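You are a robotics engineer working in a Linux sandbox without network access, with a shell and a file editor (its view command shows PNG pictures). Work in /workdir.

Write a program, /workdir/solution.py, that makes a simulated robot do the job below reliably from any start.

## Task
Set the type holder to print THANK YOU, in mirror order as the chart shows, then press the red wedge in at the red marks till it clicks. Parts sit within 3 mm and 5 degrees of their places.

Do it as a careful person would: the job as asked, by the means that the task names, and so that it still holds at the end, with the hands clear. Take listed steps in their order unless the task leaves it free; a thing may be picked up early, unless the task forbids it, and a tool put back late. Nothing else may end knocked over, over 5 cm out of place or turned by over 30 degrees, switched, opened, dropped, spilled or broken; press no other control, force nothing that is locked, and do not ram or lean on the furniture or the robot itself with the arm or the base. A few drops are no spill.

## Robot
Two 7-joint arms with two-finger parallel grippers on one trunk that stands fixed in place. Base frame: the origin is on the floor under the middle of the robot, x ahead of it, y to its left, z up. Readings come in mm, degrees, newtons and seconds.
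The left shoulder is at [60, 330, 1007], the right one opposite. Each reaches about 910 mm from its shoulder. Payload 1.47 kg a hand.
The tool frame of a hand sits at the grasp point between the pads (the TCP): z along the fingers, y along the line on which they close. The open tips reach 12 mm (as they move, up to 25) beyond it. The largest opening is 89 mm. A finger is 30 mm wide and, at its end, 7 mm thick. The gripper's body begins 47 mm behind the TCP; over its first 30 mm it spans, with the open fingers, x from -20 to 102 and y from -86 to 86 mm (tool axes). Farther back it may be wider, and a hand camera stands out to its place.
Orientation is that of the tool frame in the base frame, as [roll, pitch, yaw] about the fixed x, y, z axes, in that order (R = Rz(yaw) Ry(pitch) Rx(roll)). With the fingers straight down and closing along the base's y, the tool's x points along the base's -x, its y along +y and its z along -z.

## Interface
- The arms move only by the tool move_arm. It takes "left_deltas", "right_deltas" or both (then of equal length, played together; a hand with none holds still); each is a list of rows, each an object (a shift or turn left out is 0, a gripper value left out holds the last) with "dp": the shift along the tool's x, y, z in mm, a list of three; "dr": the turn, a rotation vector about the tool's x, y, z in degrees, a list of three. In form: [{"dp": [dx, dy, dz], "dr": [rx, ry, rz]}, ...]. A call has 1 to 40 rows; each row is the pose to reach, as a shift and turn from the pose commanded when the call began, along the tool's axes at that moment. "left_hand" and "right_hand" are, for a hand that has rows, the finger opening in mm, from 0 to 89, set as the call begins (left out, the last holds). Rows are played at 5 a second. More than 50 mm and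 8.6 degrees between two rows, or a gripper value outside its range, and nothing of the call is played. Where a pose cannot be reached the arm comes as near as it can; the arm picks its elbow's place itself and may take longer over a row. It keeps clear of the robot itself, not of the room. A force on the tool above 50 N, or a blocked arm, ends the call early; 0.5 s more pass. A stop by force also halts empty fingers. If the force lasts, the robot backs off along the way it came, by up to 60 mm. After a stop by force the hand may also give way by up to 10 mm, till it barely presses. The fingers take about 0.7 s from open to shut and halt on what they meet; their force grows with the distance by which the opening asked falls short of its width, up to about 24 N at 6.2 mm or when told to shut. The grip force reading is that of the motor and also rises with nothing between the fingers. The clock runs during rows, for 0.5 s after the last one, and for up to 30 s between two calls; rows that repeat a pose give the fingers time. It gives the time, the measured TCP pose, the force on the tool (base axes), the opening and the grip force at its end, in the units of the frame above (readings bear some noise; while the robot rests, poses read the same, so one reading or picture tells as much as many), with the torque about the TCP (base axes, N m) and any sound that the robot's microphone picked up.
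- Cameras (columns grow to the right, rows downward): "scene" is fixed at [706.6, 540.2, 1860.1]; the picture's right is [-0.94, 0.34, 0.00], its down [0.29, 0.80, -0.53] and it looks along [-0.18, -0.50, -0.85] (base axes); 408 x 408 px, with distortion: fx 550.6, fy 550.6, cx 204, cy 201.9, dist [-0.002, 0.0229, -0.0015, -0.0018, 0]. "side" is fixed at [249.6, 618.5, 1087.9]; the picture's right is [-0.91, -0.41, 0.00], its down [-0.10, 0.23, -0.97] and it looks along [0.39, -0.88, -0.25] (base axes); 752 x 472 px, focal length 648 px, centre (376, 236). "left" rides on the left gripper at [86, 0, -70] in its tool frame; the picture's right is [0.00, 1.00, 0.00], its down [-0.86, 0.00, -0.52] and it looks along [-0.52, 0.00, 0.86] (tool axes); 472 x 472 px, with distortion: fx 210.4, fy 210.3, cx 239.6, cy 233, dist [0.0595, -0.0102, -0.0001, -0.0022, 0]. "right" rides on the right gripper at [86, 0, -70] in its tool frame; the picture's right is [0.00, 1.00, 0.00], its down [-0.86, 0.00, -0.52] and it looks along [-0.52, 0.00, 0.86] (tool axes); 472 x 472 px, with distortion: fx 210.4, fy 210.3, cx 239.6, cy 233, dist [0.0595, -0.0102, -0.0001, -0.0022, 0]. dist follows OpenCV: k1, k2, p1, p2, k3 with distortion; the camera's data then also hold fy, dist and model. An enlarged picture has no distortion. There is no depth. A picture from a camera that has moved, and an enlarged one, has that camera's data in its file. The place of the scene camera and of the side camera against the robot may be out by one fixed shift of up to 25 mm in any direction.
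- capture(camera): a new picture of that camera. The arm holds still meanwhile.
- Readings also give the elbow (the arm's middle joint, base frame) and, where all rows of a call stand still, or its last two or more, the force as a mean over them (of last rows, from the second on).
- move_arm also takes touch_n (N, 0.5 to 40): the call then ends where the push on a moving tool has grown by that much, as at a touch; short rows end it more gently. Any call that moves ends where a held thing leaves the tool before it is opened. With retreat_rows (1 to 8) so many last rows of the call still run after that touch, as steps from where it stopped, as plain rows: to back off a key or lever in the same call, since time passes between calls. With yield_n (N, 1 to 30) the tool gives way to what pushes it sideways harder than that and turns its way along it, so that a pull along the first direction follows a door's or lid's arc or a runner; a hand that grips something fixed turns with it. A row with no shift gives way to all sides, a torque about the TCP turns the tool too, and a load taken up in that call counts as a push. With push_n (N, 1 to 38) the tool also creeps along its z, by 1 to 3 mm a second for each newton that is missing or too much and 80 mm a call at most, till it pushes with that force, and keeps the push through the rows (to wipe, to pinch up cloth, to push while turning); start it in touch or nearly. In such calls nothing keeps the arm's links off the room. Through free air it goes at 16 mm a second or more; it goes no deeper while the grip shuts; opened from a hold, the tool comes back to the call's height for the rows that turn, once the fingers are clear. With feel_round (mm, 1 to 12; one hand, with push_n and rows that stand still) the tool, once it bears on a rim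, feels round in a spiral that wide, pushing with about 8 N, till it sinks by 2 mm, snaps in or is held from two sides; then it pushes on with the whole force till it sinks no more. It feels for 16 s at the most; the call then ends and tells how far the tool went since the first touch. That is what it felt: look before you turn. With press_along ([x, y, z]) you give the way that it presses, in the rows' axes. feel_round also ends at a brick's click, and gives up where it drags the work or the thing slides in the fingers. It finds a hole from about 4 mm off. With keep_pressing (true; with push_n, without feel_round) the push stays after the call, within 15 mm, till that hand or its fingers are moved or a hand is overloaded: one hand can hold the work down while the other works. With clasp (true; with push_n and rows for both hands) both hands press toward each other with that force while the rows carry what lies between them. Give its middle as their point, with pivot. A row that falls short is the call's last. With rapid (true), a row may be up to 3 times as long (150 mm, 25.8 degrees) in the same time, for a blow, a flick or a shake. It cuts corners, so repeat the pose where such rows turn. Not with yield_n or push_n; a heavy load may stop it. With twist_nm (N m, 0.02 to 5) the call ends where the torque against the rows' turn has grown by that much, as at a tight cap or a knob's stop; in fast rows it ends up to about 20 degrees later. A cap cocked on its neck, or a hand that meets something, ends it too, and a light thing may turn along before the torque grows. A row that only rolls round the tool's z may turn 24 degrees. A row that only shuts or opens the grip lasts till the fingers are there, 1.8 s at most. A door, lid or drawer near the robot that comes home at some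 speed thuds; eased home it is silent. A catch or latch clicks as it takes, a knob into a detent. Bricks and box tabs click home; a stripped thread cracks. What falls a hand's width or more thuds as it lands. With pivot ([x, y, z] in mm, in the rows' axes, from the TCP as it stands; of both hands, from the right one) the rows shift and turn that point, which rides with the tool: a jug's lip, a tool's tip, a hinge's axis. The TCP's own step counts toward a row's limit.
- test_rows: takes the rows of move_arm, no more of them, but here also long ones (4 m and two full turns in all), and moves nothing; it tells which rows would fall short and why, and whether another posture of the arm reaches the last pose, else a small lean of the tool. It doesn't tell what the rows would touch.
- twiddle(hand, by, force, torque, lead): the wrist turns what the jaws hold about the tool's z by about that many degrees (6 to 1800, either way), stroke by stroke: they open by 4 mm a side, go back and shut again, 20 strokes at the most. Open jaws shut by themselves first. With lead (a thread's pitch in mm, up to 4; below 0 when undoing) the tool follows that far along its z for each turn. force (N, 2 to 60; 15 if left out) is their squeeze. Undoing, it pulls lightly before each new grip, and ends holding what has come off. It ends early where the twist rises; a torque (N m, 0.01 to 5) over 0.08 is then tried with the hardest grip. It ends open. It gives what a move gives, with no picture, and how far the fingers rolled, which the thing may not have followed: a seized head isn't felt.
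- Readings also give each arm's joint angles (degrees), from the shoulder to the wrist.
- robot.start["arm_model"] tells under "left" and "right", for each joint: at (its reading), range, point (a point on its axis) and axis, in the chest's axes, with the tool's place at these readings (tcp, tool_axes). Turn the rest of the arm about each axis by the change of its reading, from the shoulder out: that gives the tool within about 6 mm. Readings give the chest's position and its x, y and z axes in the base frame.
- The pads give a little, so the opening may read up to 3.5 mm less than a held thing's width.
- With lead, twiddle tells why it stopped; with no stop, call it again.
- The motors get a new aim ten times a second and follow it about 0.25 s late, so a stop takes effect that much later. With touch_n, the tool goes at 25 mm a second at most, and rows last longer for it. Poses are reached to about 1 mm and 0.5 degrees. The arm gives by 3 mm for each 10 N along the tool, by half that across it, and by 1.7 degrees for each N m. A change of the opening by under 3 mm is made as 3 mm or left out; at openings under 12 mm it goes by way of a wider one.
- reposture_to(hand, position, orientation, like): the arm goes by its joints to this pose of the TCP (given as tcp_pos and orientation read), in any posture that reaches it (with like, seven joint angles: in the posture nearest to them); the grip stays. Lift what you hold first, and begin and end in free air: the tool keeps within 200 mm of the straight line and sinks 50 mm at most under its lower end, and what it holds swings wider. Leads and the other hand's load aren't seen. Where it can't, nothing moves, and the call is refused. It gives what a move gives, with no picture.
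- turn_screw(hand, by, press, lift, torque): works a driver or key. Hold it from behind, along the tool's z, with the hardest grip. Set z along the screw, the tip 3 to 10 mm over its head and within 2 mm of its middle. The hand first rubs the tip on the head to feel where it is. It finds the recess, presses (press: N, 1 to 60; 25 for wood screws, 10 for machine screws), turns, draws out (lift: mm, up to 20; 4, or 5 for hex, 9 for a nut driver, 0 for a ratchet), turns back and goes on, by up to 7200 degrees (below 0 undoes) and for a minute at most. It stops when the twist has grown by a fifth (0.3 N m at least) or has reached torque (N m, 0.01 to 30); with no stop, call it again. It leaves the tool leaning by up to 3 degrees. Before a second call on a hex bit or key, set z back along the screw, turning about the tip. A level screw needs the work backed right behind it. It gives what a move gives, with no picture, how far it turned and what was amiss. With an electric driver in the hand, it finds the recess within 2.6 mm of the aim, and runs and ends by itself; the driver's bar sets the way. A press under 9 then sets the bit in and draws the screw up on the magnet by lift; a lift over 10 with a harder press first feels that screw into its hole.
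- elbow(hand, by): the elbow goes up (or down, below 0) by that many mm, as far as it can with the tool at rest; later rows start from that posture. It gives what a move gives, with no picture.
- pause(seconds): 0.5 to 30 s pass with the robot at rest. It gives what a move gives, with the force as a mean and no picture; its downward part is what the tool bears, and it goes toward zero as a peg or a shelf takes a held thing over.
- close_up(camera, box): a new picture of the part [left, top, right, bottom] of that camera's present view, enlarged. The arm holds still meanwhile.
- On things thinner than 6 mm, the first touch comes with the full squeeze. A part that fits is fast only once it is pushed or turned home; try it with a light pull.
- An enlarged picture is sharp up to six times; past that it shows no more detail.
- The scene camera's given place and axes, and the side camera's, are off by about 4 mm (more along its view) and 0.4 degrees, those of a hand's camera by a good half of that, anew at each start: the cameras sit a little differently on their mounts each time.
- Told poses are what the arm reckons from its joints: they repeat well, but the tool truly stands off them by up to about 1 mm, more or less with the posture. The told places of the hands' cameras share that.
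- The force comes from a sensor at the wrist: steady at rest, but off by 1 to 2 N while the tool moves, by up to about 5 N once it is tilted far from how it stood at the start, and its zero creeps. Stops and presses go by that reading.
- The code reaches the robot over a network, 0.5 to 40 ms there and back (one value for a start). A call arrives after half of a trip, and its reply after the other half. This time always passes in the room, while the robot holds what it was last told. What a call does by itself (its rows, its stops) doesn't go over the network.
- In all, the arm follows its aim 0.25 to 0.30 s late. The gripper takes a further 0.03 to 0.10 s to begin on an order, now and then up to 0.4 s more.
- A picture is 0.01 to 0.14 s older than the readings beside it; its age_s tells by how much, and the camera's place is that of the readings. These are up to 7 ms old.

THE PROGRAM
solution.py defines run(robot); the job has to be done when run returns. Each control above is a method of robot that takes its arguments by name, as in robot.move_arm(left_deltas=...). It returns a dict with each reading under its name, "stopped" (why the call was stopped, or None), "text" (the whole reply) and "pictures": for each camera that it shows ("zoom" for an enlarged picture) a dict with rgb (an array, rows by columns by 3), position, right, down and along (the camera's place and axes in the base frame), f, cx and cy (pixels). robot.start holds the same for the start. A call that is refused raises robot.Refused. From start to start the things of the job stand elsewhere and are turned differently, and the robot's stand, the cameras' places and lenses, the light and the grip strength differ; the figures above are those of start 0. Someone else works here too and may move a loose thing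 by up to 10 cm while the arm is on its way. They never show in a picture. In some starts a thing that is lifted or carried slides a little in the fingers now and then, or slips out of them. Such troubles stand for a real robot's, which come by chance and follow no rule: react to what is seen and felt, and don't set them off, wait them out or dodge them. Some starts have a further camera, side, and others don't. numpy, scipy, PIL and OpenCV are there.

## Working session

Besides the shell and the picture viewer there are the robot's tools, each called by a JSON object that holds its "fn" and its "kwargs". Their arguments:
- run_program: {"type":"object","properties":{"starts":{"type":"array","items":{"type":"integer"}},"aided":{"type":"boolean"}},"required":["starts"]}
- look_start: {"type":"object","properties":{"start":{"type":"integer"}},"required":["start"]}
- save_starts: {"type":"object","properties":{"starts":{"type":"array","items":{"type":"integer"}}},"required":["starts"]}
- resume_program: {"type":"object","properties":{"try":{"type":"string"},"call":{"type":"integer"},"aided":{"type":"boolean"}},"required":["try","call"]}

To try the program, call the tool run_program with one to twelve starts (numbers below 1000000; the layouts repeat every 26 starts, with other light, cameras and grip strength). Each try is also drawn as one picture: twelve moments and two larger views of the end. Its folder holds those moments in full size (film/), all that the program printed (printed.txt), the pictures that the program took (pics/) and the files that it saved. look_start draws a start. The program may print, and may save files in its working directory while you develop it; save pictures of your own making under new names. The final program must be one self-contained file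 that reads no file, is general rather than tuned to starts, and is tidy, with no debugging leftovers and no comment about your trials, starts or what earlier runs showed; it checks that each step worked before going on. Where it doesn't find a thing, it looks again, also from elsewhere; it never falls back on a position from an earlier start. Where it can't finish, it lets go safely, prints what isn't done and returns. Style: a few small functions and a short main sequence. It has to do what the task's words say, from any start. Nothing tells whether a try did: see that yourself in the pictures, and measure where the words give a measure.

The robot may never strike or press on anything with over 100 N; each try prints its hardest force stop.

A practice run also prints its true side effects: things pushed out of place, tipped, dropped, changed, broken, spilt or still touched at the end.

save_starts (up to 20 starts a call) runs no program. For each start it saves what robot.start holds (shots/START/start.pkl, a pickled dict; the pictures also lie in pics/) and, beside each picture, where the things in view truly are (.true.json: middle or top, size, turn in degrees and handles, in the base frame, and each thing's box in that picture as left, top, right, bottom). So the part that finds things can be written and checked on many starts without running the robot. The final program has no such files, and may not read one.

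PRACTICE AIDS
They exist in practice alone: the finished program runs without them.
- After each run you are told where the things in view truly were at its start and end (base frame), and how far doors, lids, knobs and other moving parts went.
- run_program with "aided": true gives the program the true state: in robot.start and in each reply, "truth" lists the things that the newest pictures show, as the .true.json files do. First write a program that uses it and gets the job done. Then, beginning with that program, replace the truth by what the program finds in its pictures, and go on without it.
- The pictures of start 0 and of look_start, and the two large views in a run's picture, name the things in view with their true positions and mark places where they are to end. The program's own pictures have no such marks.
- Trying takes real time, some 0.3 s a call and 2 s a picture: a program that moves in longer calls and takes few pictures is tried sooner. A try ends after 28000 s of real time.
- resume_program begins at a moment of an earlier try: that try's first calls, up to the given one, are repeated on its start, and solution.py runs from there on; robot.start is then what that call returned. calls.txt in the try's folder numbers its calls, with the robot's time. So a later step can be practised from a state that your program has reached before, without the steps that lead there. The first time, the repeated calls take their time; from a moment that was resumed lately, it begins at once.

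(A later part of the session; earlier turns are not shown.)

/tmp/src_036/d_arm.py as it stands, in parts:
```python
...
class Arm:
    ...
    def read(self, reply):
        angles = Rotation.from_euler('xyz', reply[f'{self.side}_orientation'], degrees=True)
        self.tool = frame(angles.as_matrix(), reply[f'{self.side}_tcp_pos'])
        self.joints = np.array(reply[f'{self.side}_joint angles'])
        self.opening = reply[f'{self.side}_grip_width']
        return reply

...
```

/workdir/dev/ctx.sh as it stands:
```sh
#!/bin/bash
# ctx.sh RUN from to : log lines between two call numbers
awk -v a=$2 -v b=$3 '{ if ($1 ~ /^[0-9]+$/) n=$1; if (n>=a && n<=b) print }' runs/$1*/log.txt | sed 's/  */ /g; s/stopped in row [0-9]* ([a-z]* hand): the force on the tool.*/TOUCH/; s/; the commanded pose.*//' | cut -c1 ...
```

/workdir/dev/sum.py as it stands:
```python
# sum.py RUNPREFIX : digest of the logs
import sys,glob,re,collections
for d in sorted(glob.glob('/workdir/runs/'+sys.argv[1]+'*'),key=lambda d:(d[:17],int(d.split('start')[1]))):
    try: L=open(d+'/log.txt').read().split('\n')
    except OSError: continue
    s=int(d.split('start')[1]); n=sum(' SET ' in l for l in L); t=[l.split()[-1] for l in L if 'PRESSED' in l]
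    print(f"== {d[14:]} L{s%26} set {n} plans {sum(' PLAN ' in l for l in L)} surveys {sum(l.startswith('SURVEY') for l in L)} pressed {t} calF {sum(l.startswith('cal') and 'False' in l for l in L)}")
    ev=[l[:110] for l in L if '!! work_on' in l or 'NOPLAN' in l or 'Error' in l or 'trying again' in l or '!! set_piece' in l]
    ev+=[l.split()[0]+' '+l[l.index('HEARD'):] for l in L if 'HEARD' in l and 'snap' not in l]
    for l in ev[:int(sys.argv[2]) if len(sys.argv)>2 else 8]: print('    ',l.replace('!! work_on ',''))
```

{"fn": "run_program", "kwargs": {"starts": [312,313,314,315,316,317,318,319,320,321,322,323]}}

```text
start 312: the program ran to its end; ended at 954 s after 666 calls; force stops 0; side effects: none; picture: runs/037_start312/film.png
truly, at the start (base frame, mm): flower block middle [578.0, -201.0, 762.0], turned -60.0 degrees; letter u block middle [516.0, 24.0, 753.0], turned 15.0 degrees; letter o block middle [511.0, -80.0, 753.0], turned -102.0 degrees; letter y block middle [528.0, 77.0, 753.0], turned -62.0 degrees; heart block middle [608.0, -407.0, 753.0], turned 126.0 degrees; letter k block middle [682.0, -110.0, 762.0], turned -119.0 degrees; letter n block middle [525.0, -238.0, 748.0], turned -54.0 degrees; letter a block middle [740.0, 126.0, 762.0], turned -72.0 degrees; letter h block middle [526.0, -386.0, 748.0], turned 4.0 degrees; letter t block middle [539.0, 118.0, 751.0], turned 89.0 degrees; flower block middle [573.0, -14.0, 762.0], turned -145.0 degrees; red wedge middle [727.0, -332.0, 755.0], turned -24.0 degrees; cream washer middle [542.0, 260.0, 758.0], turned -90.0 degrees; cream washer middle [542.0, 320.0, 758.0], turned -90.0 degrees; letter e block middle [646.0, 147.0, 762.0], turned -90.0 degrees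; letter s block middle [646.0, 51.0, 762.0], turned -90.0 degrees
truly, at the end (base frame, mm): flower block middle [631.0, -177.0, 776.0], turned 90.0 degrees; letter u block middle [631.0, -34.0, 776.0], turned -90.0 degrees; letter o block middle [631.0, -50.0, 776.0], turned -90.0 degrees; letter y block middle [631.0, -66.0, 776.0], turned -90.0 degrees; heart block middle [631.0, -82.0, 776.0], turned -90.0 degrees; letter k block middle [631.0, -98.0, 776.0], turned -90.0 degrees; letter n block middle [631.0, -114.0, 776.0], turned -90.0 degrees; letter a block middle [631.0, -129.0, 776.0], turned -90.0 degrees; letter h block middle [631.0, -145.0, 776.0], turned -90.0 degrees; letter t block middle [631.0, -161.0, 776.0], turned -90.0 degrees; flower block middle [631.0, -18.0, 776.0], turned 90.0 degrees; red wedge middle [631.0, -193.0, 775.0], turned 90.0 degrees; spacer strip middle [528.0, 449.0, 758.0], turned -90.0 degrees; cream washer middle [542.0, 320.0, 758.0], turned -90.0 degrees; cream washer middle [542.0, 260.0, 758.0], turned -90.0 degrees; spacer strip middle [572.0, 449.0, 758.0], turned -90.0 degrees
The line is set and the wedge has clicked.

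start 313: the program ran to its end; ended at 2426 s after 1180 calls; force stops 0; side effects: none; picture: runs/037_start313/film.png
truly, at the start (base frame, mm): flower block middle [723.0, -408.0, 762.0], turned -177.0 degrees; letter u block middle [568.0, -42.0, 753.0], turned 12.0 degrees; letter o block middle [798.0, -428.0, 762.0], turned 168.0 degrees; letter y block middle [571.0, 55.0, 753.0], turned -87.0 degrees; heart block middle [730.0, -265.0, 762.0], turned -43.0 degrees; letter k block middle [728.0, -60.0, 762.0], turned 106.0 degrees; letter n block middle [630.0, -109.0, 762.0], turned 92.0 degrees; letter a block middle [629.0, -73.0, 762.0], turned 26.0 degrees; letter h block middle [593.0, -492.0, 753.0], turned -105.0 degrees; letter t block middle [583.0, -160.0, 753.0], turned 7.0 degrees; flower block middle [753.0, -361.0, 762.0], turned -141.0 degrees; red wedge middle [546.0, -300.0, 746.0], turned 146.0 degrees; cream washer middle [592.0, 210.0, 758.0], turned -90.0 degrees; type holder middle [681.0, -155.0, 761.0], turned -90.0 degrees; cream washer middle [592.0, 270.0, 758.0], turned -90.0 degrees; letter e block middle [696.0, 97.0, 762.0], turned -90.0 degrees
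truly, at the end (base frame, mm): flower block middle [681.0, -230.0, 776.0], turned 90.0 degrees; letter u block middle [681.0, -84.0, 776.0], turned -90.0 degrees; letter o block middle [681.0, -100.0, 776.0], turned -90.0 degrees; letter y block middle [681.0, -116.0, 776.0], turned -90.0 degrees; heart block middle [681.0, -132.0, 776.0], turned -90.0 degrees; letter k block middle [681.0, -148.0, 776.0], turned -90.0 degrees; letter n block middle [681.0, -164.0, 776.0], turned -90.0 degrees; letter a block middle [681.0, -180.0, 776.0], turned -90.0 degrees; letter h block middle [681.0, -195.0, 776.0], turned -90.0 degrees; letter t block middle [681.0, -211.0, 776.0], turned -90.0 degrees; flower block middle [681.0, -68.0, 776.0], turned 90.0 degrees; red wedge middle [631.0, -366.0, 755.0], turned -93.0 degrees; spacer strip middle [578.0, 399.0, 758.0], turned -90.0 degrees; cream washer middle [592.0, 270.0, 758.0], turned -90.0 degrees; spacer strip middle [622.0, 399.0, 758.0], turned -90.0 degrees; spacer strip middle [578.0, 551.0, 758.0], turned -90.0 degrees
Not done: the wedge could not be set. Pieces still to be set: ['wedge'

start 314: the program ran to its end; ended at 1103 s after 785 calls; force stops 0; side effects: none; picture: runs/037_start314/film.png
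truly, at the start (base frame, mm): flower block middle [574.0, -166.0, 762.0], turned 102.0 degrees; letter u block middle [683.0, 124.0, 762.0], turned -161.0 degrees; letter o block middle [674.0, -276.0, 762.0], turned 59.0 degrees; letter y block middle [661.0, 87.0, 762.0], turned 92.0 degrees; heart block middle [614.0, -270.0, 762.0], turned -167.0 degrees; letter k block middle [526.0, 12.0, 751.0], turned -81.0 degrees; letter n block middle [766.0, -426.0, 753.0], turned -10.0 degrees; letter a block middle [525.0, 100.0, 753.0], turned 100.0 degrees; letter h block middle [528.0, -177.0, 753.0], turned 8.0 degrees; letter t block middle [521.0, -72.0, 753.0], turned -111.0 degrees; flower block middle [739.0, -308.0, 762.0], turned -8.0 degrees; red wedge middle [681.0, -161.0, 755.0], turned -19.0 degrees; letter e block middle [646.0, 147.0, 762.0], turned -90.0 degrees; letter s block middle [646.0, 51.0, 762.0], turned -90.0 degrees; cream washer middle [542.0, 260.0, 758.0], turned -90.0 degrees; letter r block middle [701.0, 51.0, 762.0], turned -90.0 degrees
truly, at the end (base frame, mm): flower block middle [631.0, -18.0, 776.0], turned 90.0 degrees; letter u block middle [631.0, -34.0, 776.0], turned -90.0 degrees; letter o block middle [631.0, -50.0, 776.0], turned -90.0 degrees; letter y block middle [631.0, -66.0, 776.0], turned -90.0 degrees; heart block middle [631.0, -82.0, 776.0], turned -90.0 degrees; letter k block middle [631.0, -98.0, 776.0], turned -90.0 degrees; letter n block middle [632.0, -113.0, 776.0], turned -90.0 degrees; letter a block middle [631.0, -129.0, 776.0], turned -90.0 degrees; letter h block middle [632.0, -145.0, 776.0], turned -90.0 degrees; letter t block middle [631.0, -161.0, 776.0], turned -90.0 degrees; flower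 block middle [632.0, -177.0, 776.0], turned -90.0 degrees; red wedge middle [631.0, -193.0, 775.0], turned -90.0 degrees; spacer strip middle [528.0, 449.0, 758.0], turned -90.0 degrees; cream washer middle [542.0, 320.0, 758.0], turned -90.0 degrees; cream washer middle [542.0, 260.0, 758.0], turned -90.0 degrees; spacer strip middle [572.0, 449.0, 758.0], turned -90.0 degrees
The line is set and the wedge has clicked.

start 315: the program ran to its end; ended at 1035 s after 716 calls; force stops 0; side effects: none; picture: runs/037_start315/film.png
truly, at the start (base frame, mm): flower block middle [641.0, -487.0, 753.0], turned -166.0 degrees; letter u block middle [525.0, 109.0, 753.0], turned -138.0 degrees; letter o block middle [576.0, -104.0, 762.0], turned -35.0 degrees; letter y block middle [777.0, 3.0, 762.0], turned -105.0 degrees; heart block middle [533.0, -307.0, 748.0], turned -70.0 degrees; letter k block middle [537.0, -161.0, 753.0], turned -98.0 degrees; letter n block middle [526.0, -425.0, 753.0], turned 103.0 degrees; letter a block middle [687.0, 81.0, 762.0], turned -112.0 degrees; letter h block middle [770.0, -365.0, 762.0], turned -105.0 degrees; letter t block middle [559.0, 20.0, 762.0], turned -159.0 degrees; flower block middle [699.0, -424.0, 762.0], turned 12.0 degrees; red wedge middle [580.0, -249.0, 755.0], turned -176.0 degrees; cream washer middle [542.0, 210.0, 758.0], turned -90.0 degrees; letter e block middle [646.0, 97.0, 762.0], turned -90.0 degrees; letter s block middle [646.0, 1.0, 762.0], turned -90.0 degrees; cream washer middle [542.0, 270.0, 758.0], turned -90.0 degrees
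truly, at the end (base frame, mm): flower block middle [631.0, -227.0, 776.0], turned 90.0 degrees; letter u block middle [631.0, -84.0, 776.0], turned -90.0 degrees; letter o block middle [631.0, -100.0, 776.0], turned -90.0 degrees; letter y block middle [631.0, -116.0, 776.0], turned -90.0 degrees; heart block middle [631.0, -132.0, 776.0], turned -90.0 degrees; letter k block middle [631.0, -148.0, 776.0], turned -90.0 degrees; letter n block middle [631.0, -163.0, 776.0], turned -90.0 degrees; letter a block middle [631.0, -179.0, 776.0], turned -90.0 degrees; letter h block middle [631.0, -195.0, 776.0], turned -90.0 degrees; letter t block middle [631.0, -211.0, 776.0], turned -90.0 degrees; flower block middle [631.0, -68.0, 776.0], turned 90.0 degrees; red wedge middle [631.0, -243.0, 775.0], turned 91.0 degrees; spacer strip middle [528.0, 399.0, 758.0], turned -90.0 degrees; spacer strip middle [572.0, 399.0, 758.0], turned -90.0 degrees; cream washer middle [542.0, 270.0, 758.0], turned -90.0 degrees; cream washer middle [542.0, 210.0, 758.0], turned -90.0 degrees
The line is set and the wedge has clicked.

start 316: the program ran to its end; ended at 11 s after 8 calls; force stops 0; side effects: none; picture: runs/037_start316/film.png
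truly, at the start (base frame, mm): flower block middle [523.0, -302.0, 753.0], turned 12.0 degrees; letter u block middle [519.0, -206.0, 753.0], turned 15.0 degrees; letter o block middle [694.0, -414.0, 753.0], turned 160.0 degrees; letter y block middle [638.0, 86.0, 762.0], turned -72.0 degrees; heart block middle [544.0, -437.0, 753.0], turned -167.0 degrees; letter k block middle [710.0, 135.0, 762.0], turned -90.0 degrees; letter n block middle [687.0, -200.0, 762.0], turned -107.0 degrees; letter a block middle [577.0, 84.0, 762.0], turned -178.0 degrees; letter h block middle [559.0, -286.0, 762.0], turned -175.0 degrees; letter t block middle [779.0, 70.0, 762.0], turned 113.0 degrees; flower block middle [634.0, -430.0, 753.0], turned -101.0 degrees; red wedge middle [561.0, -158.0, 755.0], turned -174.0 degrees; cream washer middle [542.0, 260.0, 758.0], turned -90.0 degrees; letter e block middle [646.0, 147.0, 762.0], turned -90.0 degrees; letter s block middle [646.0, 51.0, 762.0], turned -90.0 degrees; type holder middle [631.0, -105.0, 761.0], turned -90.0 degrees
truly, at the end (base frame, mm): flower block middle [523.0, -302.0, 753.0], turned 12.0 degrees; letter u block middle [519.0, -206.0, 753.0], turned 15.0 degrees; letter o block middle [694.0, -414.0, 753.0], turned 160.0 degrees; letter y block middle [638.0, 86.0, 762.0], turned -72.0 degrees; heart block middle [544.0, -437.0, 753.0], turned -167.0 degrees; letter k block middle [710.0, 135.0, 762.0], turned -90.0 degrees; letter n block middle [687.0, -200.0, 762.0], turned -107.0 degrees; letter a block middle [577.0, 84.0, 762.0], turned -178.0 degrees; letter h block middle [559.0, -286.0, 762.0], turned -175.0 degrees; letter t block middle [779.0, 70.0, 762.0], turned 113.0 degrees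; flower block middle [634.0, -430.0, 753.0], turned -101.0 degrees; red wedge middle [561.0, -158.0, 755.0], turned -174.0 degrees; spacer strip middle [528.0, 449.0, 758.0], turned -90.0 degrees; cream washer middle [542.0, 320.0, 758.0], turned -90.0 degrees; type holder middle [631.0, -105.0, 761.0], turned -90.0 degrees; cream washer middle [542.0, 260.0, 758.0], turned -90.0 degrees
Not done: there is no free way to a pose. Pieces still to be set: ['fl
The hands are not parked: there is no free way to a pose.

start 317: the program ran to its end; ended at 1062 s after 752 calls; force stops 0; side effects: none; picture: runs/037_start317/film.png
truly, at the start (base frame, mm): flower block middle [522.0, -97.0, 748.0], turned 152.0 degrees; letter u block middle [573.0, -5.0, 762.0], turned 178.0 degrees; letter o block middle [674.0, -279.0, 762.0], turned -179.0 degrees; letter y block middle [504.0, 27.0, 753.0], turned 44.0 degrees; heart block middle [530.0, -321.0, 753.0], turned -105.0 degrees; letter k block middle [786.0, -36.0, 762.0], turned 68.0 degrees; letter n block middle [612.0, -541.0, 753.0], turned -73.0 degrees; letter a block middle [520.0, -194.0, 753.0], turned -95.0 degrees; letter h block middle [680.0, -546.0, 753.0], turned -17.0 degrees; letter t block middle [515.0, -263.0, 753.0], turned 145.0 degrees; flower block middle [576.0, -286.0, 762.0], turned -19.0 degrees; red wedge middle [522.0, -467.0, 746.0], turned 36.0 degrees; letter s block middle [646.0, -49.0, 762.0], turned -90.0 degrees; cream washer middle [542.0, 160.0, 758.0], turned -90.0 degrees; letter e block middle [646.0, 47.0, 762.0], turned -90.0 degrees; letter r block middle [701.0, -49.0, 762.0], turned -90.0 degrees
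truly, at the end (base frame, mm): flower block middle [631.0, -277.0, 776.0], turned 90.0 degrees; letter u block middle [631.0, -134.0, 776.0], turned -90.0 degrees; letter o block middle [631.0, -150.0, 776.0], turned -90.0 degrees; letter y block middle [631.0, -166.0, 776.0], turned -90.0 degrees; heart block middle [631.0, -182.0, 776.0], turned -90.0 degrees; letter k block middle [631.0, -198.0, 776.0], turned -90.0 degrees; letter n block middle [631.0, -213.0, 776.0], turned -90.0 degrees; letter a block middle [631.0, -229.0, 776.0], turned -90.0 degrees; letter h block middle [631.0, -245.0, 776.0], turned -90.0 degrees; letter t block middle [631.0, -261.0, 776.0], turned -90.0 degrees; flower block middle [631.0, -118.0, 776.0], turned -90.0 degrees; red wedge middle [631.0, -293.0, 775.0], turned 90.0 degrees; spacer strip middle [528.0, 349.0, 758.0], turned -90.0 degrees; spacer strip middle [572.0, 349.0, 758.0], turned -90.0 degrees; cream washer middle [542.0, 220.0, 758.0], turned -90.0 degrees; type holder middle [631.0, -205.0, 761.0], turned -90.0 degrees
The line is set and the wedge has clicked.

start 318: the program ran to its end; ended at 1015 s after 719 calls; force stops 0; side effects: none; picture: runs/037_start318/film.png
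truly, at the start (base frame, mm): flower block middle [788.0, -282.0, 762.0], turned -116.0 degrees; letter u block middle [582.0, -100.0, 753.0], turned -119.0 degrees; letter o block middle [563.0, -164.0, 753.0], turned -120.0 degrees; letter y block middle [572.0, 151.0, 753.0], turned 42.0 degrees; heart block middle [707.0, -314.0, 762.0], turned -169.0 degrees; letter k block middle [762.0, 198.0, 748.0], turned -14.0 degrees; letter n block middle [582.0, -303.0, 748.0], turned -61.0 degrees; letter a block middle [837.0, 120.0, 762.0], turned -176.0 degrees; letter h block middle [600.0, -416.0, 753.0], turned -60.0 degrees; letter t block middle [575.0, -1.0, 753.0], turned -54.0 degrees; flower block middle [675.0, -433.0, 753.0], turned 43.0 degrees; red wedge middle [571.0, -208.0, 746.0], turned -31.0 degrees; cream washer middle [592.0, 260.0, 758.0], turned -90.0 degrees; letter e block middle [696.0, 147.0, 762.0], turned -90.0 degrees; cream washer middle [592.0, 320.0, 758.0], turned -90.0 degrees; letter s block middle [696.0, 51.0, 762.0], turned -90.0 degrees
truly, at the end (base frame, mm): flower block middle [681.0, -18.0, 776.0], turned -90.0 degrees; letter u block middle [681.0, -34.0, 776.0], turned -90.0 degrees; letter o block middle [681.0, -50.0, 776.0], turned -90.0 degrees; letter y block middle [681.0, -66.0, 776.0], turned -90.0 degrees; heart block middle [681.0, -82.0, 776.0], turned -90.0 degrees; letter k block middle [681.0, -98.0, 776.0], turned -90.0 degrees; letter n block middle [681.0, -113.0, 776.0], turned -90.0 degrees; letter a block middle [681.0, -129.0, 776.0], turned -90.0 degrees; letter h block middle [682.0, -145.0, 776.0], turned -90.0 degrees; letter t block middle [682.0, -161.0, 776.0], turned -90.0 degrees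; flower block middle [682.0, -177.0, 776.0], turned -90.0 degrees; red wedge middle [681.0, -193.0, 775.0], turned 90.0 degrees; spacer strip middle [578.0, 449.0, 758.0], turned -90.0 degrees; cream washer middle [592.0, 320.0, 758.0], turned -90.0 degrees; cream washer middle [592.0, 260.0, 758.0], turned -90.0 degrees; spacer strip middle [622.0, 449.0, 758.0], turned -90.0 degrees
The line is set and the wedge has clicked.

start 319: the program ran to its end; ended at 1041 s after 749 calls; force stops 0; side effects: none; picture: runs/037_start319/film.png
truly, at the start (base frame, mm): flower block middle [585.0, -433.0, 762.0], turned 162.0 degrees; letter u block middle [526.0, -180.0, 751.0], turned -120.0 degrees; letter o block middle [841.0, -365.0, 753.0], turned 91.0 degrees; letter y block middle [765.0, 65.0, 762.0], turned -34.0 degrees; heart block middle [523.0, -126.0, 753.0], turned 164.0 degrees; letter k block middle [607.0, 68.0, 762.0], turned 89.0 degrees; letter n block middle [761.0, -321.0, 762.0], turned -93.0 degrees; letter a block middle [515.0, 86.0, 753.0], turned 14.0 degrees; letter h block middle [526.0, -435.0, 753.0], turned 121.0 degrees; letter t block middle [540.0, 44.0, 753.0], turned -84.0 degrees; flower block middle [720.0, -394.0, 762.0], turned -16.0 degrees; red wedge middle [731.0, -355.0, 755.0], turned 135.0 degrees; letter s block middle [646.0, 1.0, 762.0], turned -90.0 degrees; letter e block middle [646.0, 97.0, 762.0], turned -90.0 degrees; cream washer middle [542.0, 210.0, 758.0], turned -90.0 degrees; letter r block middle [701.0, 1.0, 762.0], turned -90.0 degrees
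truly, at the end (base frame, mm): flower block middle [632.0, -227.0, 776.0], turned -90.0 degrees; letter u block middle [631.0, -84.0, 776.0], turned -90.0 degrees; letter o block middle [631.0, -100.0, 776.0], turned -90.0 degrees; letter y block middle [631.0, -116.0, 776.0], turned -90.0 degrees; heart block middle [631.0, -132.0, 776.0], turned -90.0 degrees; letter k block middle [631.0, -148.0, 776.0], turned -90.0 degrees; letter n block middle [631.0, -164.0, 776.0], turned -90.0 degrees; letter a block middle [631.0, -180.0, 776.0], turned -90.0 degrees; letter h block middle [631.0, -195.0, 776.0], turned -90.0 degrees; letter t block middle [631.0, -211.0, 776.0], turned -90.0 degrees; flower block middle [631.0, -68.0, 776.0], turned -90.0 degrees; red wedge middle [631.0, -243.0, 775.0], turned 91.0 degrees; spacer strip middle [528.0, 399.0, 758.0], turned -90.0 degrees; spacer strip middle [572.0, 399.0, 758.0], turned -90.0 degrees; cream washer middle [542.0, 270.0, 758.0], turned -90.0 degrees; cream washer middle [542.0, 210.0, 758.0], turned -90.0 degrees
The line is set and the wedge has clicked.

start 320: the program ran to its end; ended at 869 s after 621 calls; force stops 0; side effects: none; picture: runs/037_start320/film.png
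truly, at the start (base frame, mm): flower block middle [761.0, -433.0, 753.0], turned -105.0 degrees; letter u block middle [527.0, 20.0, 748.0], turned -75.0 degrees; letter o block middle [606.0, -347.0, 762.0], turned -23.0 degrees; letter y block middle [529.0, 181.0, 753.0], turned 89.0 degrees; heart block middle [516.0, -362.0, 753.0], turned 132.0 degrees; letter k block middle [523.0, 98.0, 753.0], turned 29.0 degrees; letter n block middle [559.0, -62.0, 762.0], turned 114.0 degrees; letter a block middle [740.0, 85.0, 762.0], turned 39.0 degrees; letter h block middle [569.0, -227.0, 762.0], turned -141.0 degrees; letter t block middle [587.0, 78.0, 762.0], turned -113.0 degrees; flower block middle [714.0, -337.0, 762.0], turned 72.0 degrees; red wedge middle [521.0, -238.0, 746.0], turned 157.0 degrees; cream washer middle [542.0, 260.0, 758.0], turned -90.0 degrees; type holder middle [631.0, -105.0, 761.0], turned -90.0 degrees; cream washer middle [542.0, 320.0, 758.0], turned -90.0 degrees; type board middle [676.0, -105.0, 747.0], turned -90.0 degrees
truly, at the end (base frame, mm): flower block middle [631.0, -177.0, 776.0], turned -90.0 degrees; letter u block middle [631.0, -34.0, 776.0], turned -90.0 degrees; letter o block middle [631.0, -50.0, 776.0], turned -90.0 degrees; letter y block middle [631.0, -66.0, 776.0], turned -90.0 degrees; heart block middle [631.0, -82.0, 776.0], turned -90.0 degrees; letter k block middle [631.0, -98.0, 776.0], turned -90.0 degrees; letter n block middle [631.0, -113.0, 776.0], turned -90.0 degrees; letter a block middle [631.0, -129.0, 776.0], turned -90.0 degrees; letter h block middle [631.0, -145.0, 776.0], turned -90.0 degrees; letter t block middle [631.0, -161.0, 776.0], turned -90.0 degrees; flower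 block middle [631.0, -18.0, 776.0], turned -90.0 degrees; red wedge middle [631.0, -193.0, 775.0], turned 90.0 degrees; spacer strip middle [528.0, 449.0, 758.0], turned -90.0 degrees; cream washer middle [542.0, 320.0, 758.0], turned -90.0 degrees; cream washer middle [542.0, 260.0, 758.0], turned -90.0 degrees; spacer strip middle [572.0, 449.0, 758.0], turned -90.0 degrees
The line is set and the wedge has clicked.

start 321: the program ran to its end; ended at 886 s after 633 calls; force stops 0; side effects: none; picture: runs/037_start321/film.png
truly, at the start (base frame, mm): flower block middle [505.0, -141.0, 753.0], turned 152.0 degrees; letter u block middle [610.0, -279.0, 762.0], turned -85.0 degrees; letter o block middle [746.0, -316.0, 762.0], turned -6.0 degrees; letter y block middle [527.0, 139.0, 753.0], turned 65.0 degrees; heart block middle [561.0, -330.0, 762.0], turned 131.0 degrees; letter k block middle [523.0, -50.0, 753.0], turned 116.0 degrees; letter n block middle [683.0, -124.0, 762.0], turned -80.0 degrees; letter a block middle [564.0, -98.0, 762.0], turned -4.0 degrees; letter h block middle [579.0, -219.0, 762.0], turned 47.0 degrees; letter t block middle [529.0, -196.0, 748.0], turned -143.0 degrees; flower block middle [703.0, -319.0, 762.0], turned 159.0 degrees; red wedge middle [529.0, -229.0, 746.0], turned -133.0 degrees; cream washer middle [542.0, 260.0, 758.0], turned -90.0 degrees; type holder middle [631.0, -105.0, 761.0], turned -90.0 degrees; cream washer middle [542.0, 320.0, 758.0], turned -90.0 degrees; letter e block middle [646.0, 147.0, 762.0], turned -90.0 degrees
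truly, at the end (base frame, mm): flower block middle [631.0, -18.0, 776.0], turned 90.0 degrees; letter u block middle [631.0, -34.0, 776.0], turned -90.0 degrees; letter o block middle [631.0, -50.0, 776.0], turned -90.0 degrees; letter y block middle [631.0, -66.0, 776.0], turned -90.0 degrees; heart block middle [631.0, -82.0, 776.0], turned -90.0 degrees; letter k block middle [631.0, -98.0, 776.0], turned -90.0 degrees; letter n block middle [631.0, -114.0, 776.0], turned -90.0 degrees; letter a block middle [631.0, -130.0, 776.0], turned -90.0 degrees; letter h block middle [631.0, -145.0, 776.0], turned -90.0 degrees; letter t block middle [631.0, -161.0, 776.0], turned -90.0 degrees; flower block middle [631.0, -177.0, 776.0], turned -90.0 degrees; red wedge middle [631.0, -193.0, 775.0], turned 90.0 degrees; spacer strip middle [528.0, 449.0, 758.0], turned -90.0 degrees; cream washer middle [542.0, 320.0, 758.0], turned -90.0 degrees; cream washer middle [542.0, 260.0, 758.0], turned -90.0 degrees; spacer strip middle [572.0, 449.0, 758.0], turned -90.0 degrees
The line is set and the wedge has clicked.

start 322: the program ran to its end; ended at 1780 s after 1419 calls; force stops 0; side effects: ts wedge on the floor; picture: runs/037_start322/film.png
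truly, at the start (base frame, mm): flower block middle [581.0, -247.0, 748.0], turned -3.0 degrees; letter u block middle [657.0, 72.0, 762.0], turned 134.0 degrees; letter o block middle [571.0, -196.0, 753.0], turned -81.0 degrees; letter y block middle [577.0, -20.0, 751.0], turned 115.0 degrees; heart block middle [775.0, -398.0, 762.0], turned -127.0 degrees; letter k block middle [627.0, -119.0, 762.0], turned -173.0 degrees; letter n block middle [588.0, -391.0, 748.0], turned 159.0 degrees; letter a block middle [580.0, -73.0, 753.0], turned -148.0 degrees; letter h block middle [607.0, -469.0, 753.0], turned 10.0 degrees; letter t block middle [736.0, 111.0, 762.0], turned 105.0 degrees; flower block middle [771.0, -354.0, 762.0], turned 117.0 degrees; red wedge middle [770.0, -311.0, 755.0], turned -77.0 degrees; cream washer middle [592.0, 210.0, 758.0], turned -90.0 degrees; cream washer middle [592.0, 270.0, 758.0], turned -90.0 degrees; letter e block middle [696.0, 97.0, 762.0], turned -90.0 degrees; letter s block middle [696.0, 1.0, 762.0], turned -90.0 degrees
truly, at the end (base frame, mm): flower block middle [681.0, -227.0, 776.0], turned -90.0 degrees; letter u block middle [681.0, -84.0, 776.0], turned -90.0 degrees; letter o block middle [681.0, -100.0, 776.0], turned -90.0 degrees; letter y block middle [681.0, -116.0, 776.0], turned -90.0 degrees; heart block middle [681.0, -132.0, 776.0], turned -90.0 degrees; letter k block middle [681.0, -148.0, 776.0], turned -90.0 degrees; letter n block middle [681.0, -164.0, 776.0], turned -90.0 degrees; letter a block middle [681.0, -180.0, 776.0], turned -90.0 degrees; letter h block middle [681.0, -195.0, 776.0], turned -90.0 degrees; letter t block middle [681.0, -211.0, 776.0], turned -90.0 degrees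; flower block middle [681.0, -68.0, 776.0], turned 90.0 degrees; red wedge middle [599.0, 80.0, 6.0], turned -82.0 degrees; spacer strip middle [578.0, 399.0, 758.0], turned -90.0 degrees; cream washer middle [592.0, 270.0, 758.0], turned -90.0 degrees; spacer strip middle [622.0, 399.0, 758.0], turned -90.0 degrees; spacer strip middle [578.0, 551.0, 758.0], turned -90.0 degrees
Not done: the wedge could not be set. Pieces still to be set: ['wedge'

start 323: the program ran to its end; ended at 941 s after 647 calls; force stops 0; side effects: none; picture: runs/037_start323/film.png
truly, at the start (base frame, mm): flower block middle [713.0, -386.0, 762.0], turned -55.0 degrees; letter u block middle [557.0, -95.0, 762.0], turned 150.0 degrees; letter o block middle [585.0, -223.0, 762.0], turned -174.0 degrees; letter y block middle [521.0, -186.0, 753.0], turned -143.0 degrees; heart block middle [632.0, -416.0, 762.0], turned -102.0 degrees; letter k block middle [771.0, 59.0, 762.0], turned -17.0 degrees; letter n block middle [670.0, -430.0, 762.0], turned 107.0 degrees; letter a block middle [577.0, -57.0, 762.0], turned -72.0 degrees; letter h block middle [736.0, -426.0, 762.0], turned -136.0 degrees; letter t block middle [747.0, 100.0, 762.0], turned -62.0 degrees; flower block middle [789.0, -337.0, 762.0], turned -103.0 degrees; red wedge middle [666.0, -322.0, 755.0], turned 170.0 degrees; letter s block middle [646.0, 1.0, 762.0], turned -90.0 degrees; letter e block middle [646.0, 97.0, 762.0], turned -90.0 degrees; cream washer middle [542.0, 210.0, 758.0], turned -90.0 degrees; letter r block middle [701.0, 1.0, 762.0], turned -90.0 degrees
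truly, at the end (base frame, mm): flower block middle [631.0, -227.0, 776.0], turned -90.0 degrees; letter u block middle [631.0, -84.0, 776.0], turned -90.0 degrees; letter o block middle [631.0, -100.0, 776.0], turned -90.0 degrees; letter y block middle [631.0, -116.0, 776.0], turned -90.0 degrees; heart block middle [631.0, -132.0, 776.0], turned -90.0 degrees; letter k block middle [631.0, -148.0, 776.0], turned -90.0 degrees; letter n block middle [631.0, -164.0, 776.0], turned -90.0 degrees; letter a block middle [631.0, -179.0, 776.0], turned -90.0 degrees; letter h block middle [631.0, -195.0, 776.0], turned -90.0 degrees; letter t block middle [631.0, -211.0, 776.0], turned -90.0 degrees; flower block middle [631.0, -68.0, 776.0], turned -90.0 degrees; red wedge middle [631.0, -243.0, 775.0], turned 90.0 degrees; spacer strip middle [528.0, 399.0, 758.0], turned -90.0 degrees; spacer strip middle [572.0, 399.0, 758.0], turned -90.0 degrees; cream washer middle [542.0, 270.0, 758.0], turned -90.0 degrees; cream washer middle [542.0, 210.0, 758.0], turned -90.0 degrees
The line is set and the wedge has clicked.
```

```bash
cd /workdir && python3 dev/sum.py 037 10
```

```text
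== 037_start312 L0 set 12 plans 18 surveys 1 pressed ['915.7'] calF 0
== 037_start313 L1 set 11 plans 40 surveys 1 pressed [] calF 0
     1174 !! set_piece the wedge could not be set
== 037_start314 L2 set 12 plans 21 surveys 1 pressed ['1064.9'] calF 0
     289 a piece has slid in the fingers
     419 stopped in row 5 (right hand): the held thing left the tool; the commanded pose is now the meas
     557 a piece is not well in the fingers
     698 stopped in row 6 (right hand): the held thing left the tool; the commanded pose is now the meas
== 037_start315 L3 set 12 plans 20 surveys 1 pressed ['996.2'] calF 0
     138 the fingers have no room
== 037_start316 L4 set 0 plans 0 surveys 0 pressed [] calF 0
     >> there is no free way to a pose; trying again
     >> there is no free way to a pose; trying again
     >> there is no free way to a pose; trying again
     >> there is no free way to a pose; trying again
== 037_start317 L5 set 12 plans 21 surveys 1 pressed ['1022.5'] calF 1
     272 a piece has slid in the fingers
     516 stopped (right hand): the held thing left the tool; the commanded pose is now the measured one
== 037_start318 L6 set 12 plans 20 surveys 1 pressed ['976.5'] calF 0
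     101 stopped in row 6 (right hand): the held thing left the tool; the commanded pose is now the meas
== 037_start319 L7 set 12 plans 18 surveys 2 pressed ['968.2'] calF 0
     236 stopped in row 6 (right hand): the held thing left the tool; the commanded pose is now the meas
     >> the wedge is not seen in its place; trying again
== 037_start320 L8 set 12 plans 16 surveys 1 pressed ['831.1'] calF 0
     485 a piece is not where it was
== 037_start321 L9 set 12 plans 17 surveys 1 pressed ['848.5'] calF 0
     175 stopped (right hand): the held thing left the tool; the commanded pose is now the measured one
== 037_start322 L10 set 11 plans 22 surveys 25 pressed [] calF 0
     289 stopped (right hand): the held thing left the tool; the commanded pose is now the measured one
     373 a piece is not where it was
     699 stopped (right hand): the held thing left the tool; the commanded pose is now the measured one
     1416 !! set_piece the wedge could not be set
     700 HEARD thud
== 037_start323 L11 set 12 plans 17 surveys 1 pressed ['902.2'] calF 0
```

```bash
cd /workdir && cat runs/037_start316/log.txt | cut -c1-150 | head -20; cat runs/037_start316/calls.txt | cut -c1-200| head; ls runs/037_start316; echo; grep -n "SET T" runs/037_start313/log.txt; n=$(grep "SET T" runs/037_start313/log.txt | cut -d' ' -f1); W=140 bash dev/ctx.sh 037_start313 $((n+12)) $((n+65)) | grep -v " tr "
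```

```text
6   tr l [-480.7 -254.1  253.3] y179.9 t0.1d [-10 -28   1 134   0  74  81] 
6 !! travel there is no free way to a pose
6 !! find_holder there is no free way to a pose
>> there is no free way to a pose; trying again
7 !! travel there is no free way to a pose
7 !! find_holder there is no free way to a pose
>> there is no free way to a pose; trying again
8 !! travel there is no free way to a pose
8 !! find_holder there is no free way to a pose
8 !! travel there is no free way to a pose
>> there is no free way to a pose; trying again
8 !! travel there is no free way to a pose
>> there is no free way to a pose; trying again
8 !! travel there is no free way to a pose
1 0.1 s close_up
2 2.6 s reposture_to
3 4.2 s reposture_to
4 5.9 s reposture_to
5 7.6 s reposture_to
6 9.2 s reposture_to
7 9.6 s close_up
8 10.7 s close_up
calls.txt
film
film.png
log.txt
pics
printed.txt
rec.pkl
solution.py
start.pkl
state_6_find_holder.pkl
state_6_travel.pkl
state_7_find_holder.pkl
state_7_travel.pkl
state_8_find_holder.pkl
state_8_travel.pkl
sweeps.pkl

398:485 SET T [57.2 -0.7  3.5] y0.7 t0.0 want 58.0 time 692.4
497 gl r [252. 52. 53.9] y-87.3 t0.1d e [-0.2 0.3 0.5] F [-0.2 -0.2 -0.4] w 22.0 
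505 gl r [83.6 0.3 67.6] y180.0 t0.1d e [0.4 0.3 0.1] F [-0.2 -0.3 -0.3] w 22.0 
506 grasp_seen 0.72 n 126 d [-1. 0.3 0.1] [ 0. -1. -0.]
507 refit_holder 0.62 n 208 d [ 0.4 -0. 0. ] [0. 0. 0.2]
508 gl r [92.8 -0.2 58.9] y179.9 t1.1d e [ 0.2 0.1 -0.3] F [-0.1 -0.5 -0.2] w 22.0 
509 gl r [92.6 -0. 39.1] y179.9 t1.1d e [ 0. 0.3 -0.1] F [ 0.1 -0.3 0. ] w 22.0 4 
510 gl r [87.4 -0.5 29.7] y179.9 t1.1d e [-0.2 -0.2 0.5] F [-0.1 -0.3 -0.3] w 22.0 8 
511 gl r [85.7 -0.4 29.1] y179.9 t1.1d e [ 5.1 -0.1 -0.1] F [-0.3 -1.2 -0.2] w 22.0 2 TOUCH
512 gl r [86.4 -0.2 27.6] y179.9 t1.1d e [0.7 0.2 3.5] F [-0.2 -0.6 0.2] w 22.0 3 TOUCH
513 gl r [86.4 -0.2 27.6] y179.9 t1.1d e [0. 0. 0.] F [ 0.1 -0.4 -0.3] w 30.8 
514 gl r [86.3 -0.2 70.1] y179.9 t1.1d e [-0.1 0. 0.1] F [-0.2 -0.4 -0.5] w 30.8 
518 gl r [ 73.5 -105.2 64.7] y90.0 t25.1d e [-0.1 0.6 0.2] F [-0.4 -0.2 -0.1] w 60.0 
 read flower True
519 holds 0.78 n 105 d [ 1.7 -0.6 0. ] [0. 0. 0.6]
519 SET flower [75.7 -0.6 3.5] y0.6 t0.0 want 74.0 time 741.5
520 gl r [ 73.4 -105.3 69.7] y90.0 t25.1d e [-0.2 0.5 -0.3] F [-0.3 -0.2 -0.5] w 60.0 
520 PLAN wedge [ 144.6 -135.3 -27. ] y51.7 t90.0 -> [160. -50. -18.] y-135.0 t90.0 right grasp [-21. 0. -0.] [1. 0. 0.]
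521 gl r [ 73.4 -105.3 69.7] y90.0 t25.1d e [-0.2 0.5 -0.3] F [-0.3 -0.3 -0.5] w 30.8 
526 gl r [ 144.9 -134.7 53.8] y-124.7 t0.1d e [ 0.3 0.6 -0.2] F [ 0.1 -0.1 -0.2] w 30.8 
527 fit W 0.93 [ 143.9 -134.7 -27. ] y69.1 t90.0
529 gl r [ 144. -134.3 25.8] y-124.3 t0.2d e [ 0.1 0.4 -0.2] F [-0.1 -0.2 -0.3] w 30.8 
530 gl r [ 143.9 -134.5 -6.4] y-124.3 t0.2d e [-0. 0.2 -0.4] F [-0.1 -0.4 -0.2] w 30.8 4 
531 gl r [ 143.9 -134.5 -6.4] y-124.3 t0.2d e [-0. 0.2 -0.4] F [-0.2 -0.5 -0.3] w 22.0 
532 gl r [ 144. -134.5 34. ] y-124.3 t0.2d e [0.1 0.2 0. ] F [ 0.3 -0.3 -0.5] w 22.0 
540 gl r [160.2 -50.4 43. ] y45.0 t0.1d e [ 0.2 -0.4 0. ] F [-0.2 -0.3 -0.4] w 22.0 
541 grasp_seen 0.64 n 114 d [-0.5 -0.4 -0.7] [-0. 2.8 0. ]
542 gl r [161.3 -49.3 23.2] y45.0 t2.4d e [-0. -0.5 -0.5] F [ 0.2 -0.4 -0.6] w 22.0 
543 gl r [161.5 -49.6 7.4] y45.0 t2.4d e [ 0.2 -0.8 -0.3] F [-0.4 -0.4 -0.5] w 22.0 3 
544 gl r [161.4 -49.2 3.2] y45.0 t2.4d e [ 0.1 -0.4 7.5] F [-0.2 -0.1 0.2] w 22.0 2 TOUCH
545 gl r [161.5 -49.2 3.2] y45.0 t2.8d e [ 0.1 -0. 0. ] F [-0. -0.3 -0.2] w 30.8 
546 gl r [161.8 -48.9 69.6] y45.0 t2.8d e [ 0.4 0.3 -0.4] F [ 0.1 -0.3 -0.5] w 30.8 
548 gl r [136.4 -62.4 101.7] y1.6 t24.9d e [-0.5 0.2 0.5] F [-0.2 -0.2 -0.7] w 60.0 
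549 fit W 0.94 [160.6 -50. -18. ] y-128.6 t90.0
550 PLAN wedge [160.6 -50. -18. ] y-128.6 t90.0 -> [160. -50. -18.] y-135.0 t90.0 right grasp [-21. 0. -0.] [1. 0. 0.]
```

```bash
cd /workdir && W=140 bash dev/ctx.sh 037_start322 672 704; grep -A3 "^69[6-9] " runs/037_start322/calls.txt | cut -c1-220 | head -8; grep -B8 -A8 "not seen in its place" runs/037_start319/log.txt | cut -c1-130
```

```text
673 tr r [161.6 -48.4 43.4] y45.1 t0.1d [ 2 30 -1 102 0 48 46] 
674 gl r [161.6 -48.5 43. ] y45.0 t0.3d e [-0. -0.2 -0. ] F [-0.4 0. -0.6] w 22.0 
675 grasp_seen 0.67 n 114 d [-0.9 -0.8 -0.7] [-0. -0.2 0. ]
676 gl r [162.8 -47.6 23.6] y45.0 t0.3d e [ 0.3 -0. -0.1] F [-0.6 0.1 -0.7] w 22.0 
677 gl r [162.7 -47.6 7.4] y45.0 t0.3d e [ 0.2 -0. -0.3] F [-0.3 -0.1 -0.5] w 22.0 3 
678 gl r [162.8 -48. 2.8] y45.0 t0.2d e [ 0.3 -0.4 7.1] F [-0.3 0. -0.4] w 22.0 2 TOUCH
679 gl r [162.8 -48. 2.8] y45.0 t0.2d e [0. 0. 0.] F [-0.3 0. -0.5] w 30.8 
680 gl r [162.7 -48.3 70.3] y45.0 t0.3d e [-0.1 -0.3 0.3] F [-0.5 0.1 -0.5] w 30.8 
681 tr r [137.3 -62.6 101.6] y1.3 t24.9d [ -6 20 2 109 32 50 65] 
682 gl r [137.2 -62.7 101.5] y1.4 t24.9d e [ 0.3 -0.1 0.3] F [-0.3 0. -0.6] w 60.0 
683 fit W 0.93 [160.9 -49.3 -18. ] y-102.1 t90.0
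684 PLAN wedge [160.9 -49.3 -18. ] y-102.1 t90.0 -> [160. -50. -12.] y0.0 t0.0 right grasp [-22.9 0. 20.6] [ 0.6 0. -0.8]
685 gl r [137.2 -62.6 101.5] y1.4 t24.9d e [ 0.3 -0. 0.3] F [-0. -0.1 -0.7] w 30.8 
688 tr r [146.2 -64.1 65.1] y45.2 t55.0d [ 16 21 0 124 -91 45 136] 
689 gl r [146.3 -64.1 65.1] y45.2 t55.0d e [ 0. -0.1 0.2] F [-0.6 0.2 -0.8] w 30.8 
690 fit W 0.77 [161.2 -49.4 -18. ] y-146.3 t90.0
692 fit B 0.19 [139.5 -20.5 -13.1] y0.6 t90.0
693 gl r [146.4 -64.4 36.5] y45.2 t55.0d e [-0.3 -0.3 -0.4] F [-0.2 0.1 -0.9] w 30.8 
694 gl r [146.9 -64.1 4.9] y45.2 t55.0d e [ 0.2 -0. 0. ] F [-0.4 0. -0.9] w 30.8 4 
695 gl r [146.9 -64.1 5. ] y45.2 t55.0d e [ 0.2 -0. 0.1] F [-0.4 0.2 -0.8] w 22.0 
696 gl r [147.4 -64.5 45. ] y45.2 t55.0d e [ 0.7 -0.4 0.1] F [-0.1 0.1 -1. ] w 22.0 
699 !! travel stopped (right hand): the held thing left the tool
699 !! work_on stopped (right hand): the held thing left the tool
>> wedge: stopped (right hand): the held thing left the tool
700 gl r [136.4 -51.4 70.1] y118.3 t46.9d e [ 0.1 -0. 0.1] F [-0.5 0.2 -0.9] w 0.0 HEARD thud
702 tr r [ 137. -122.1 195.6] y90.0 t0.2d [ 3 6 1 110 0 64 4] 
703 gl r [ 137.1 -121.8 196.3] y90.0 t0.2d e [ 0.7 -0.4 0.3] F [-0.4 0. -0.5] w 60.4 
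696 1005.2 s move_arm
697 1006.9 s reposture_to
698 1008.4 s reposture_to
699 1010.2 s reposture_to
700 1011.9 s move_arm
701 1013.4 s reposture_to
702 1014.7 s reposture_to
703   holds 0.69 n 83 d [-1.3 -0.3  0. ] [0.  0.  0.1]
704   tr r [ 22.3 -87.9  73.2] y42.1 t24.9d [ 15   8   0 138 -34  12  92] 
705   gl r [ 22.  -87.9  73. ] y42.2 t24.9d e [-0.5  0.  -0.2] F [-1.2 -1.  -0.4] w 60.3   
   read flower True
706   holds 0.72 n 119 d [-2.  -0.7  0. ] [ 0.   0.  -0.1]
707   tr r [ 36.4 -86.9  71.7] y42.3 t24.9d [ 14   8   0 139 -33  11  90] 
708   gl r [ 36.3 -86.9  71.6] y42.2 t24.9d e [-0.7 -0.3 -0.1] F [-1.3 -0.8 -0.5] w 60.3   
709   holds 0.54 n 64 d [0.1 0.2 0. ] [0.  0.  5.3]
>> the wedge is not seen in its place; trying again
710   tr r [ -87.9 -105.5   64.6] y90.3 t24.9d [ 29  14   1 130 -41  19  66] 
711   gl r [ -87.7 -105.4   64.7] y89.9 t24.9d e [-0.5 -0.2  0.2] F [-1.2 -0.8 -0.3] w 60.3   
   read flower True
712   holds 0.62 n 108 d [-1.2  0.7  0. ] [0.  0.  0.7]
713   tr r [ -71.6 -106.    64.3] y90.0 t24.9d [ 28  12   0 132 -41  17  65] 
714   gl r [ -71.7 -105.8   64.4] y90.0 t24.9d e [-0.6 -0.3 -0.1] F [-1.4 -0.9 -0.3] w 60.3   
   read U True
715   holds 0.68 n 108 d [-1.3  0.1  0. ] [0. 0. 1.]
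```

```bash
cd /workdir && export OMP_NUM_THREADS=1 && cat > dev/slips.py <<'E'
import glob,re,numpy as np,sys
np.set_printoptions(precision=0,suppress=True,linewidth=170)
def nums(l): return list(map(float,re.findall(r'-?\d+\.?\d*',l)))
R=[]
for f in sorted(glob.glob('/workdir/runs/0[2-9]*/log.txt')):
    L=open(f).read().split('\n'); plan=None
    for i,l in enumerate(L):
        if ' PLAN ' in l: plan=l
        if '!! work_on' in l and ('left the tool' in l or 'slipped out' in l):
            prev=[k for k in L[max(0,i-6):i] if ' gl ' in k][-1]; ing='left the tool' in prev
            nxt=next((k for k in L[i:i+8] if ' gl ' in k),None); nxt=prev if ing else nxt
            p=next((k for k in L[i:] if ' PLAN ' in k or 'NOPLAN' in k),None)
            sign=plan.split()[2]; g=lambda k:np.array(nums(k[k.index('['):])[:5])
            sv=sum(k.startswith('SURVEY') for k in L[i:L.index(p) if p else None])
            a=g(nxt); b=g(p) if p else np.full(5,np.nan); s=g(plan); t=g(plan.split('->')[1])
            print(f[14:-8],l.split()[0],sign[:5],'glide' if ing else 'sweep',s[:2],t[:2],'at',a[:2],'t',round(a[4]),'->',p.split()[2][:5] if p else None,b[:3],'t',b[4],'d %.0f'%np.hypot(*(a-b)[:2]),'sv',sv)
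E
python3 dev/slips.py | sed 's/  */ /g; s/\. / /g; s/\.\]/]/g; s/_start/_/'
```

```text
023_27 320 A sweep [-84 -48] [-160 -50] at [-150 -46] t 0 -> A [-145 -49 -11] t 0.0 d 6 sv 0
023_27 429 flowe sweep [254 38] [74 0] at [241 -46] t 0 -> flowe [198 -32 -11] t 0.0 d 45 sv 0
023_27 507 wedge sweep [167 -46] [88 0] at [ 88 -70] t 0 -> wedge [132 -6 -12] t 0.0 d 78 sv 0
023_32 234 None glide [198 -99] [200 -50] at [ 199 -117] t 55 -> None [198 -98 -25] t 90.0 d 19 sv 0
023_32 323 None sweep [-302 81] [-160 -50] at [-203 -17] t 5 -> None [-224 -97 -25] t 90.0 d 83 sv 0
024_37 418 flowe sweep [231 83] [74 0] at [ 74 -70] t 0 -> flowe [189 68 -11] t 0.0 d 179 sv 0
024_38 140 U sweep [180 -40] [-70 0] at [-62 -1] t 0 -> None [306 -9 -25] t 90.0 d 368 sv 0
024_42 511 wedge sweep [ 79 -125] [160 -50] at [137 -51] t 34 -> wedge [140 -50 -18] t 90.0 d 3 sv 0
025_46 444 flowe sweep [ 277 -108] [74 0] at [124 -17] t 2 -> None [136 -34 -16] t 90.0 d 21 sv 0
025_49 62 flowe glide [ -7 -68] [-86 -0] at [ -7 -68] t 0 -> flowe [ -7 -68 -11] t 0.0 d 0 sv 0
025_50 414 wedge sweep [228 -22] [230 -50] at [229 -50] t 0 -> wedge [232 -51 -18] t 90.0 d 3 sv 0
025_51 212 None sweep [-169 -103] [-160 -50] at [-160 -120] t 0 -> None [ -92 -152 -21] t 79.0 d 75 sv 3
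031_66 428 H sweep [256 119] [42 0] at [210 101] t 0 -> H [230 105 -11] t 0.0 d 21 sv 0
032_44 555 A sweep [-102 -61] [26 0] at [-96 -49] t 0 -> None [-109 -49 -16] t 90.0 d 13 sv 0
032_50 387 heart sweep [160 -50] [-22 0] at [112 -35] t 1 -> None [137 -39 -16] t 90.0 d 25 sv 0
032_50 614 K sweep [-196 -13] [-6 0] at [-125 -51] t 0 -> K [-144 -45 -11] t 0.0 d 20 sv 0
032_52 361 None sweep [-177 -43] [-160 -50] at [-191 -44] t 42 -> None [-141 -12 -16] t 90.0 d 59 sv 0
034_29 960 None glide [-246 -49] [-250 -50] at [-239 -51] t 36 -> None [-197 -50 -16] t 90.0 d 43 sv 0
034_36 575 None sweep [220 8] [220 10] at [222 8] t 1 -> None [225 6 -13] t 90.0 d 3 sv 0
034_36 659 Y sweep [-165 -50] [-38 0] at [-42 -49] t 0 -> Y [-60 -48 -11] t 0.0 d 18 sv 0
035_300 212 heart sweep [217 -31] [-22 0] at [125 -27] t 0 -> heart [140 -20 -11] t 0.0 d 17 sv 0
035_303 519 T sweep [-234 -114] [58 0] at [-170 -80] t 0 -> T [-188 -92 -20] t 0.0 d 22 sv 0
035_304 463 H sweep [222 -1] [42 0] at [164 1] t 0 -> None [156 5 -16] t 90.0 d 9 sv 0
035_304 617 flowe sweep [232 49] [74 0] at [210 36] t 0 -> flowe [224 47 -11] t 0.0 d 18 sv 0
035_305 541 wedge sweep [232 -50] [230 -50] at [210 -49] t 53 -> wedge [ 174 -128 -27] t 90.0 d 87 sv 0
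035_307 382 N glide [325 -40] [250 -50] at [250 -57] t 21 -> N [244 -43 -11] t 0.0 d 15 sv 0
036_300 601 T sweep [-74 -96] [58 0] at [ 64 -49] t 0 -> T [ 50 -48 -11] t 0.0 d 14 sv 0
037_314 419 N glide [249 -49] [10 0] at [249 -38] t 0 -> N [249 -50 -11] t 0.0 d 12 sv 0
037_314 698 wedge glide [157 -51] [88 0] at [169 -51] t 0 -> wedge [159 -55 -11] t 6.2 d 11 sv 0
037_317 516 None sweep [-107 -109] [-160 -50] at [-172 -61] t 42 -> None [-174 -11 -10] t 0.0 d 50 sv 0
037_318 101 flowe glide [230 -28] [-86 0] at [230 -29] t 0 -> flowe [230 -29 -11] t 0.0 d 0 sv 0
037_319 236 O glide [189 -49] [-54 0] at [200 -49] t 0 -> O [190 -48 -11] t 0.0 d 10 sv 0
037_321 175 Y sweep [-245 -105] [-38 0] at [-182 -54] t 0 -> Y [-173 -47 -11] t 0.0 d 11 sv 0
037_322 289 K sweep [-36 -54] [-6 0] at [-21 -56] t 0 -> None [-28 -36 -8] t 32.5 d 20 sv 0
037_322 699 wedge sweep [161 -49] [160 -50] at [136 -51] t 47 -> None [nan nan nan] t nan d nan sv 24
```

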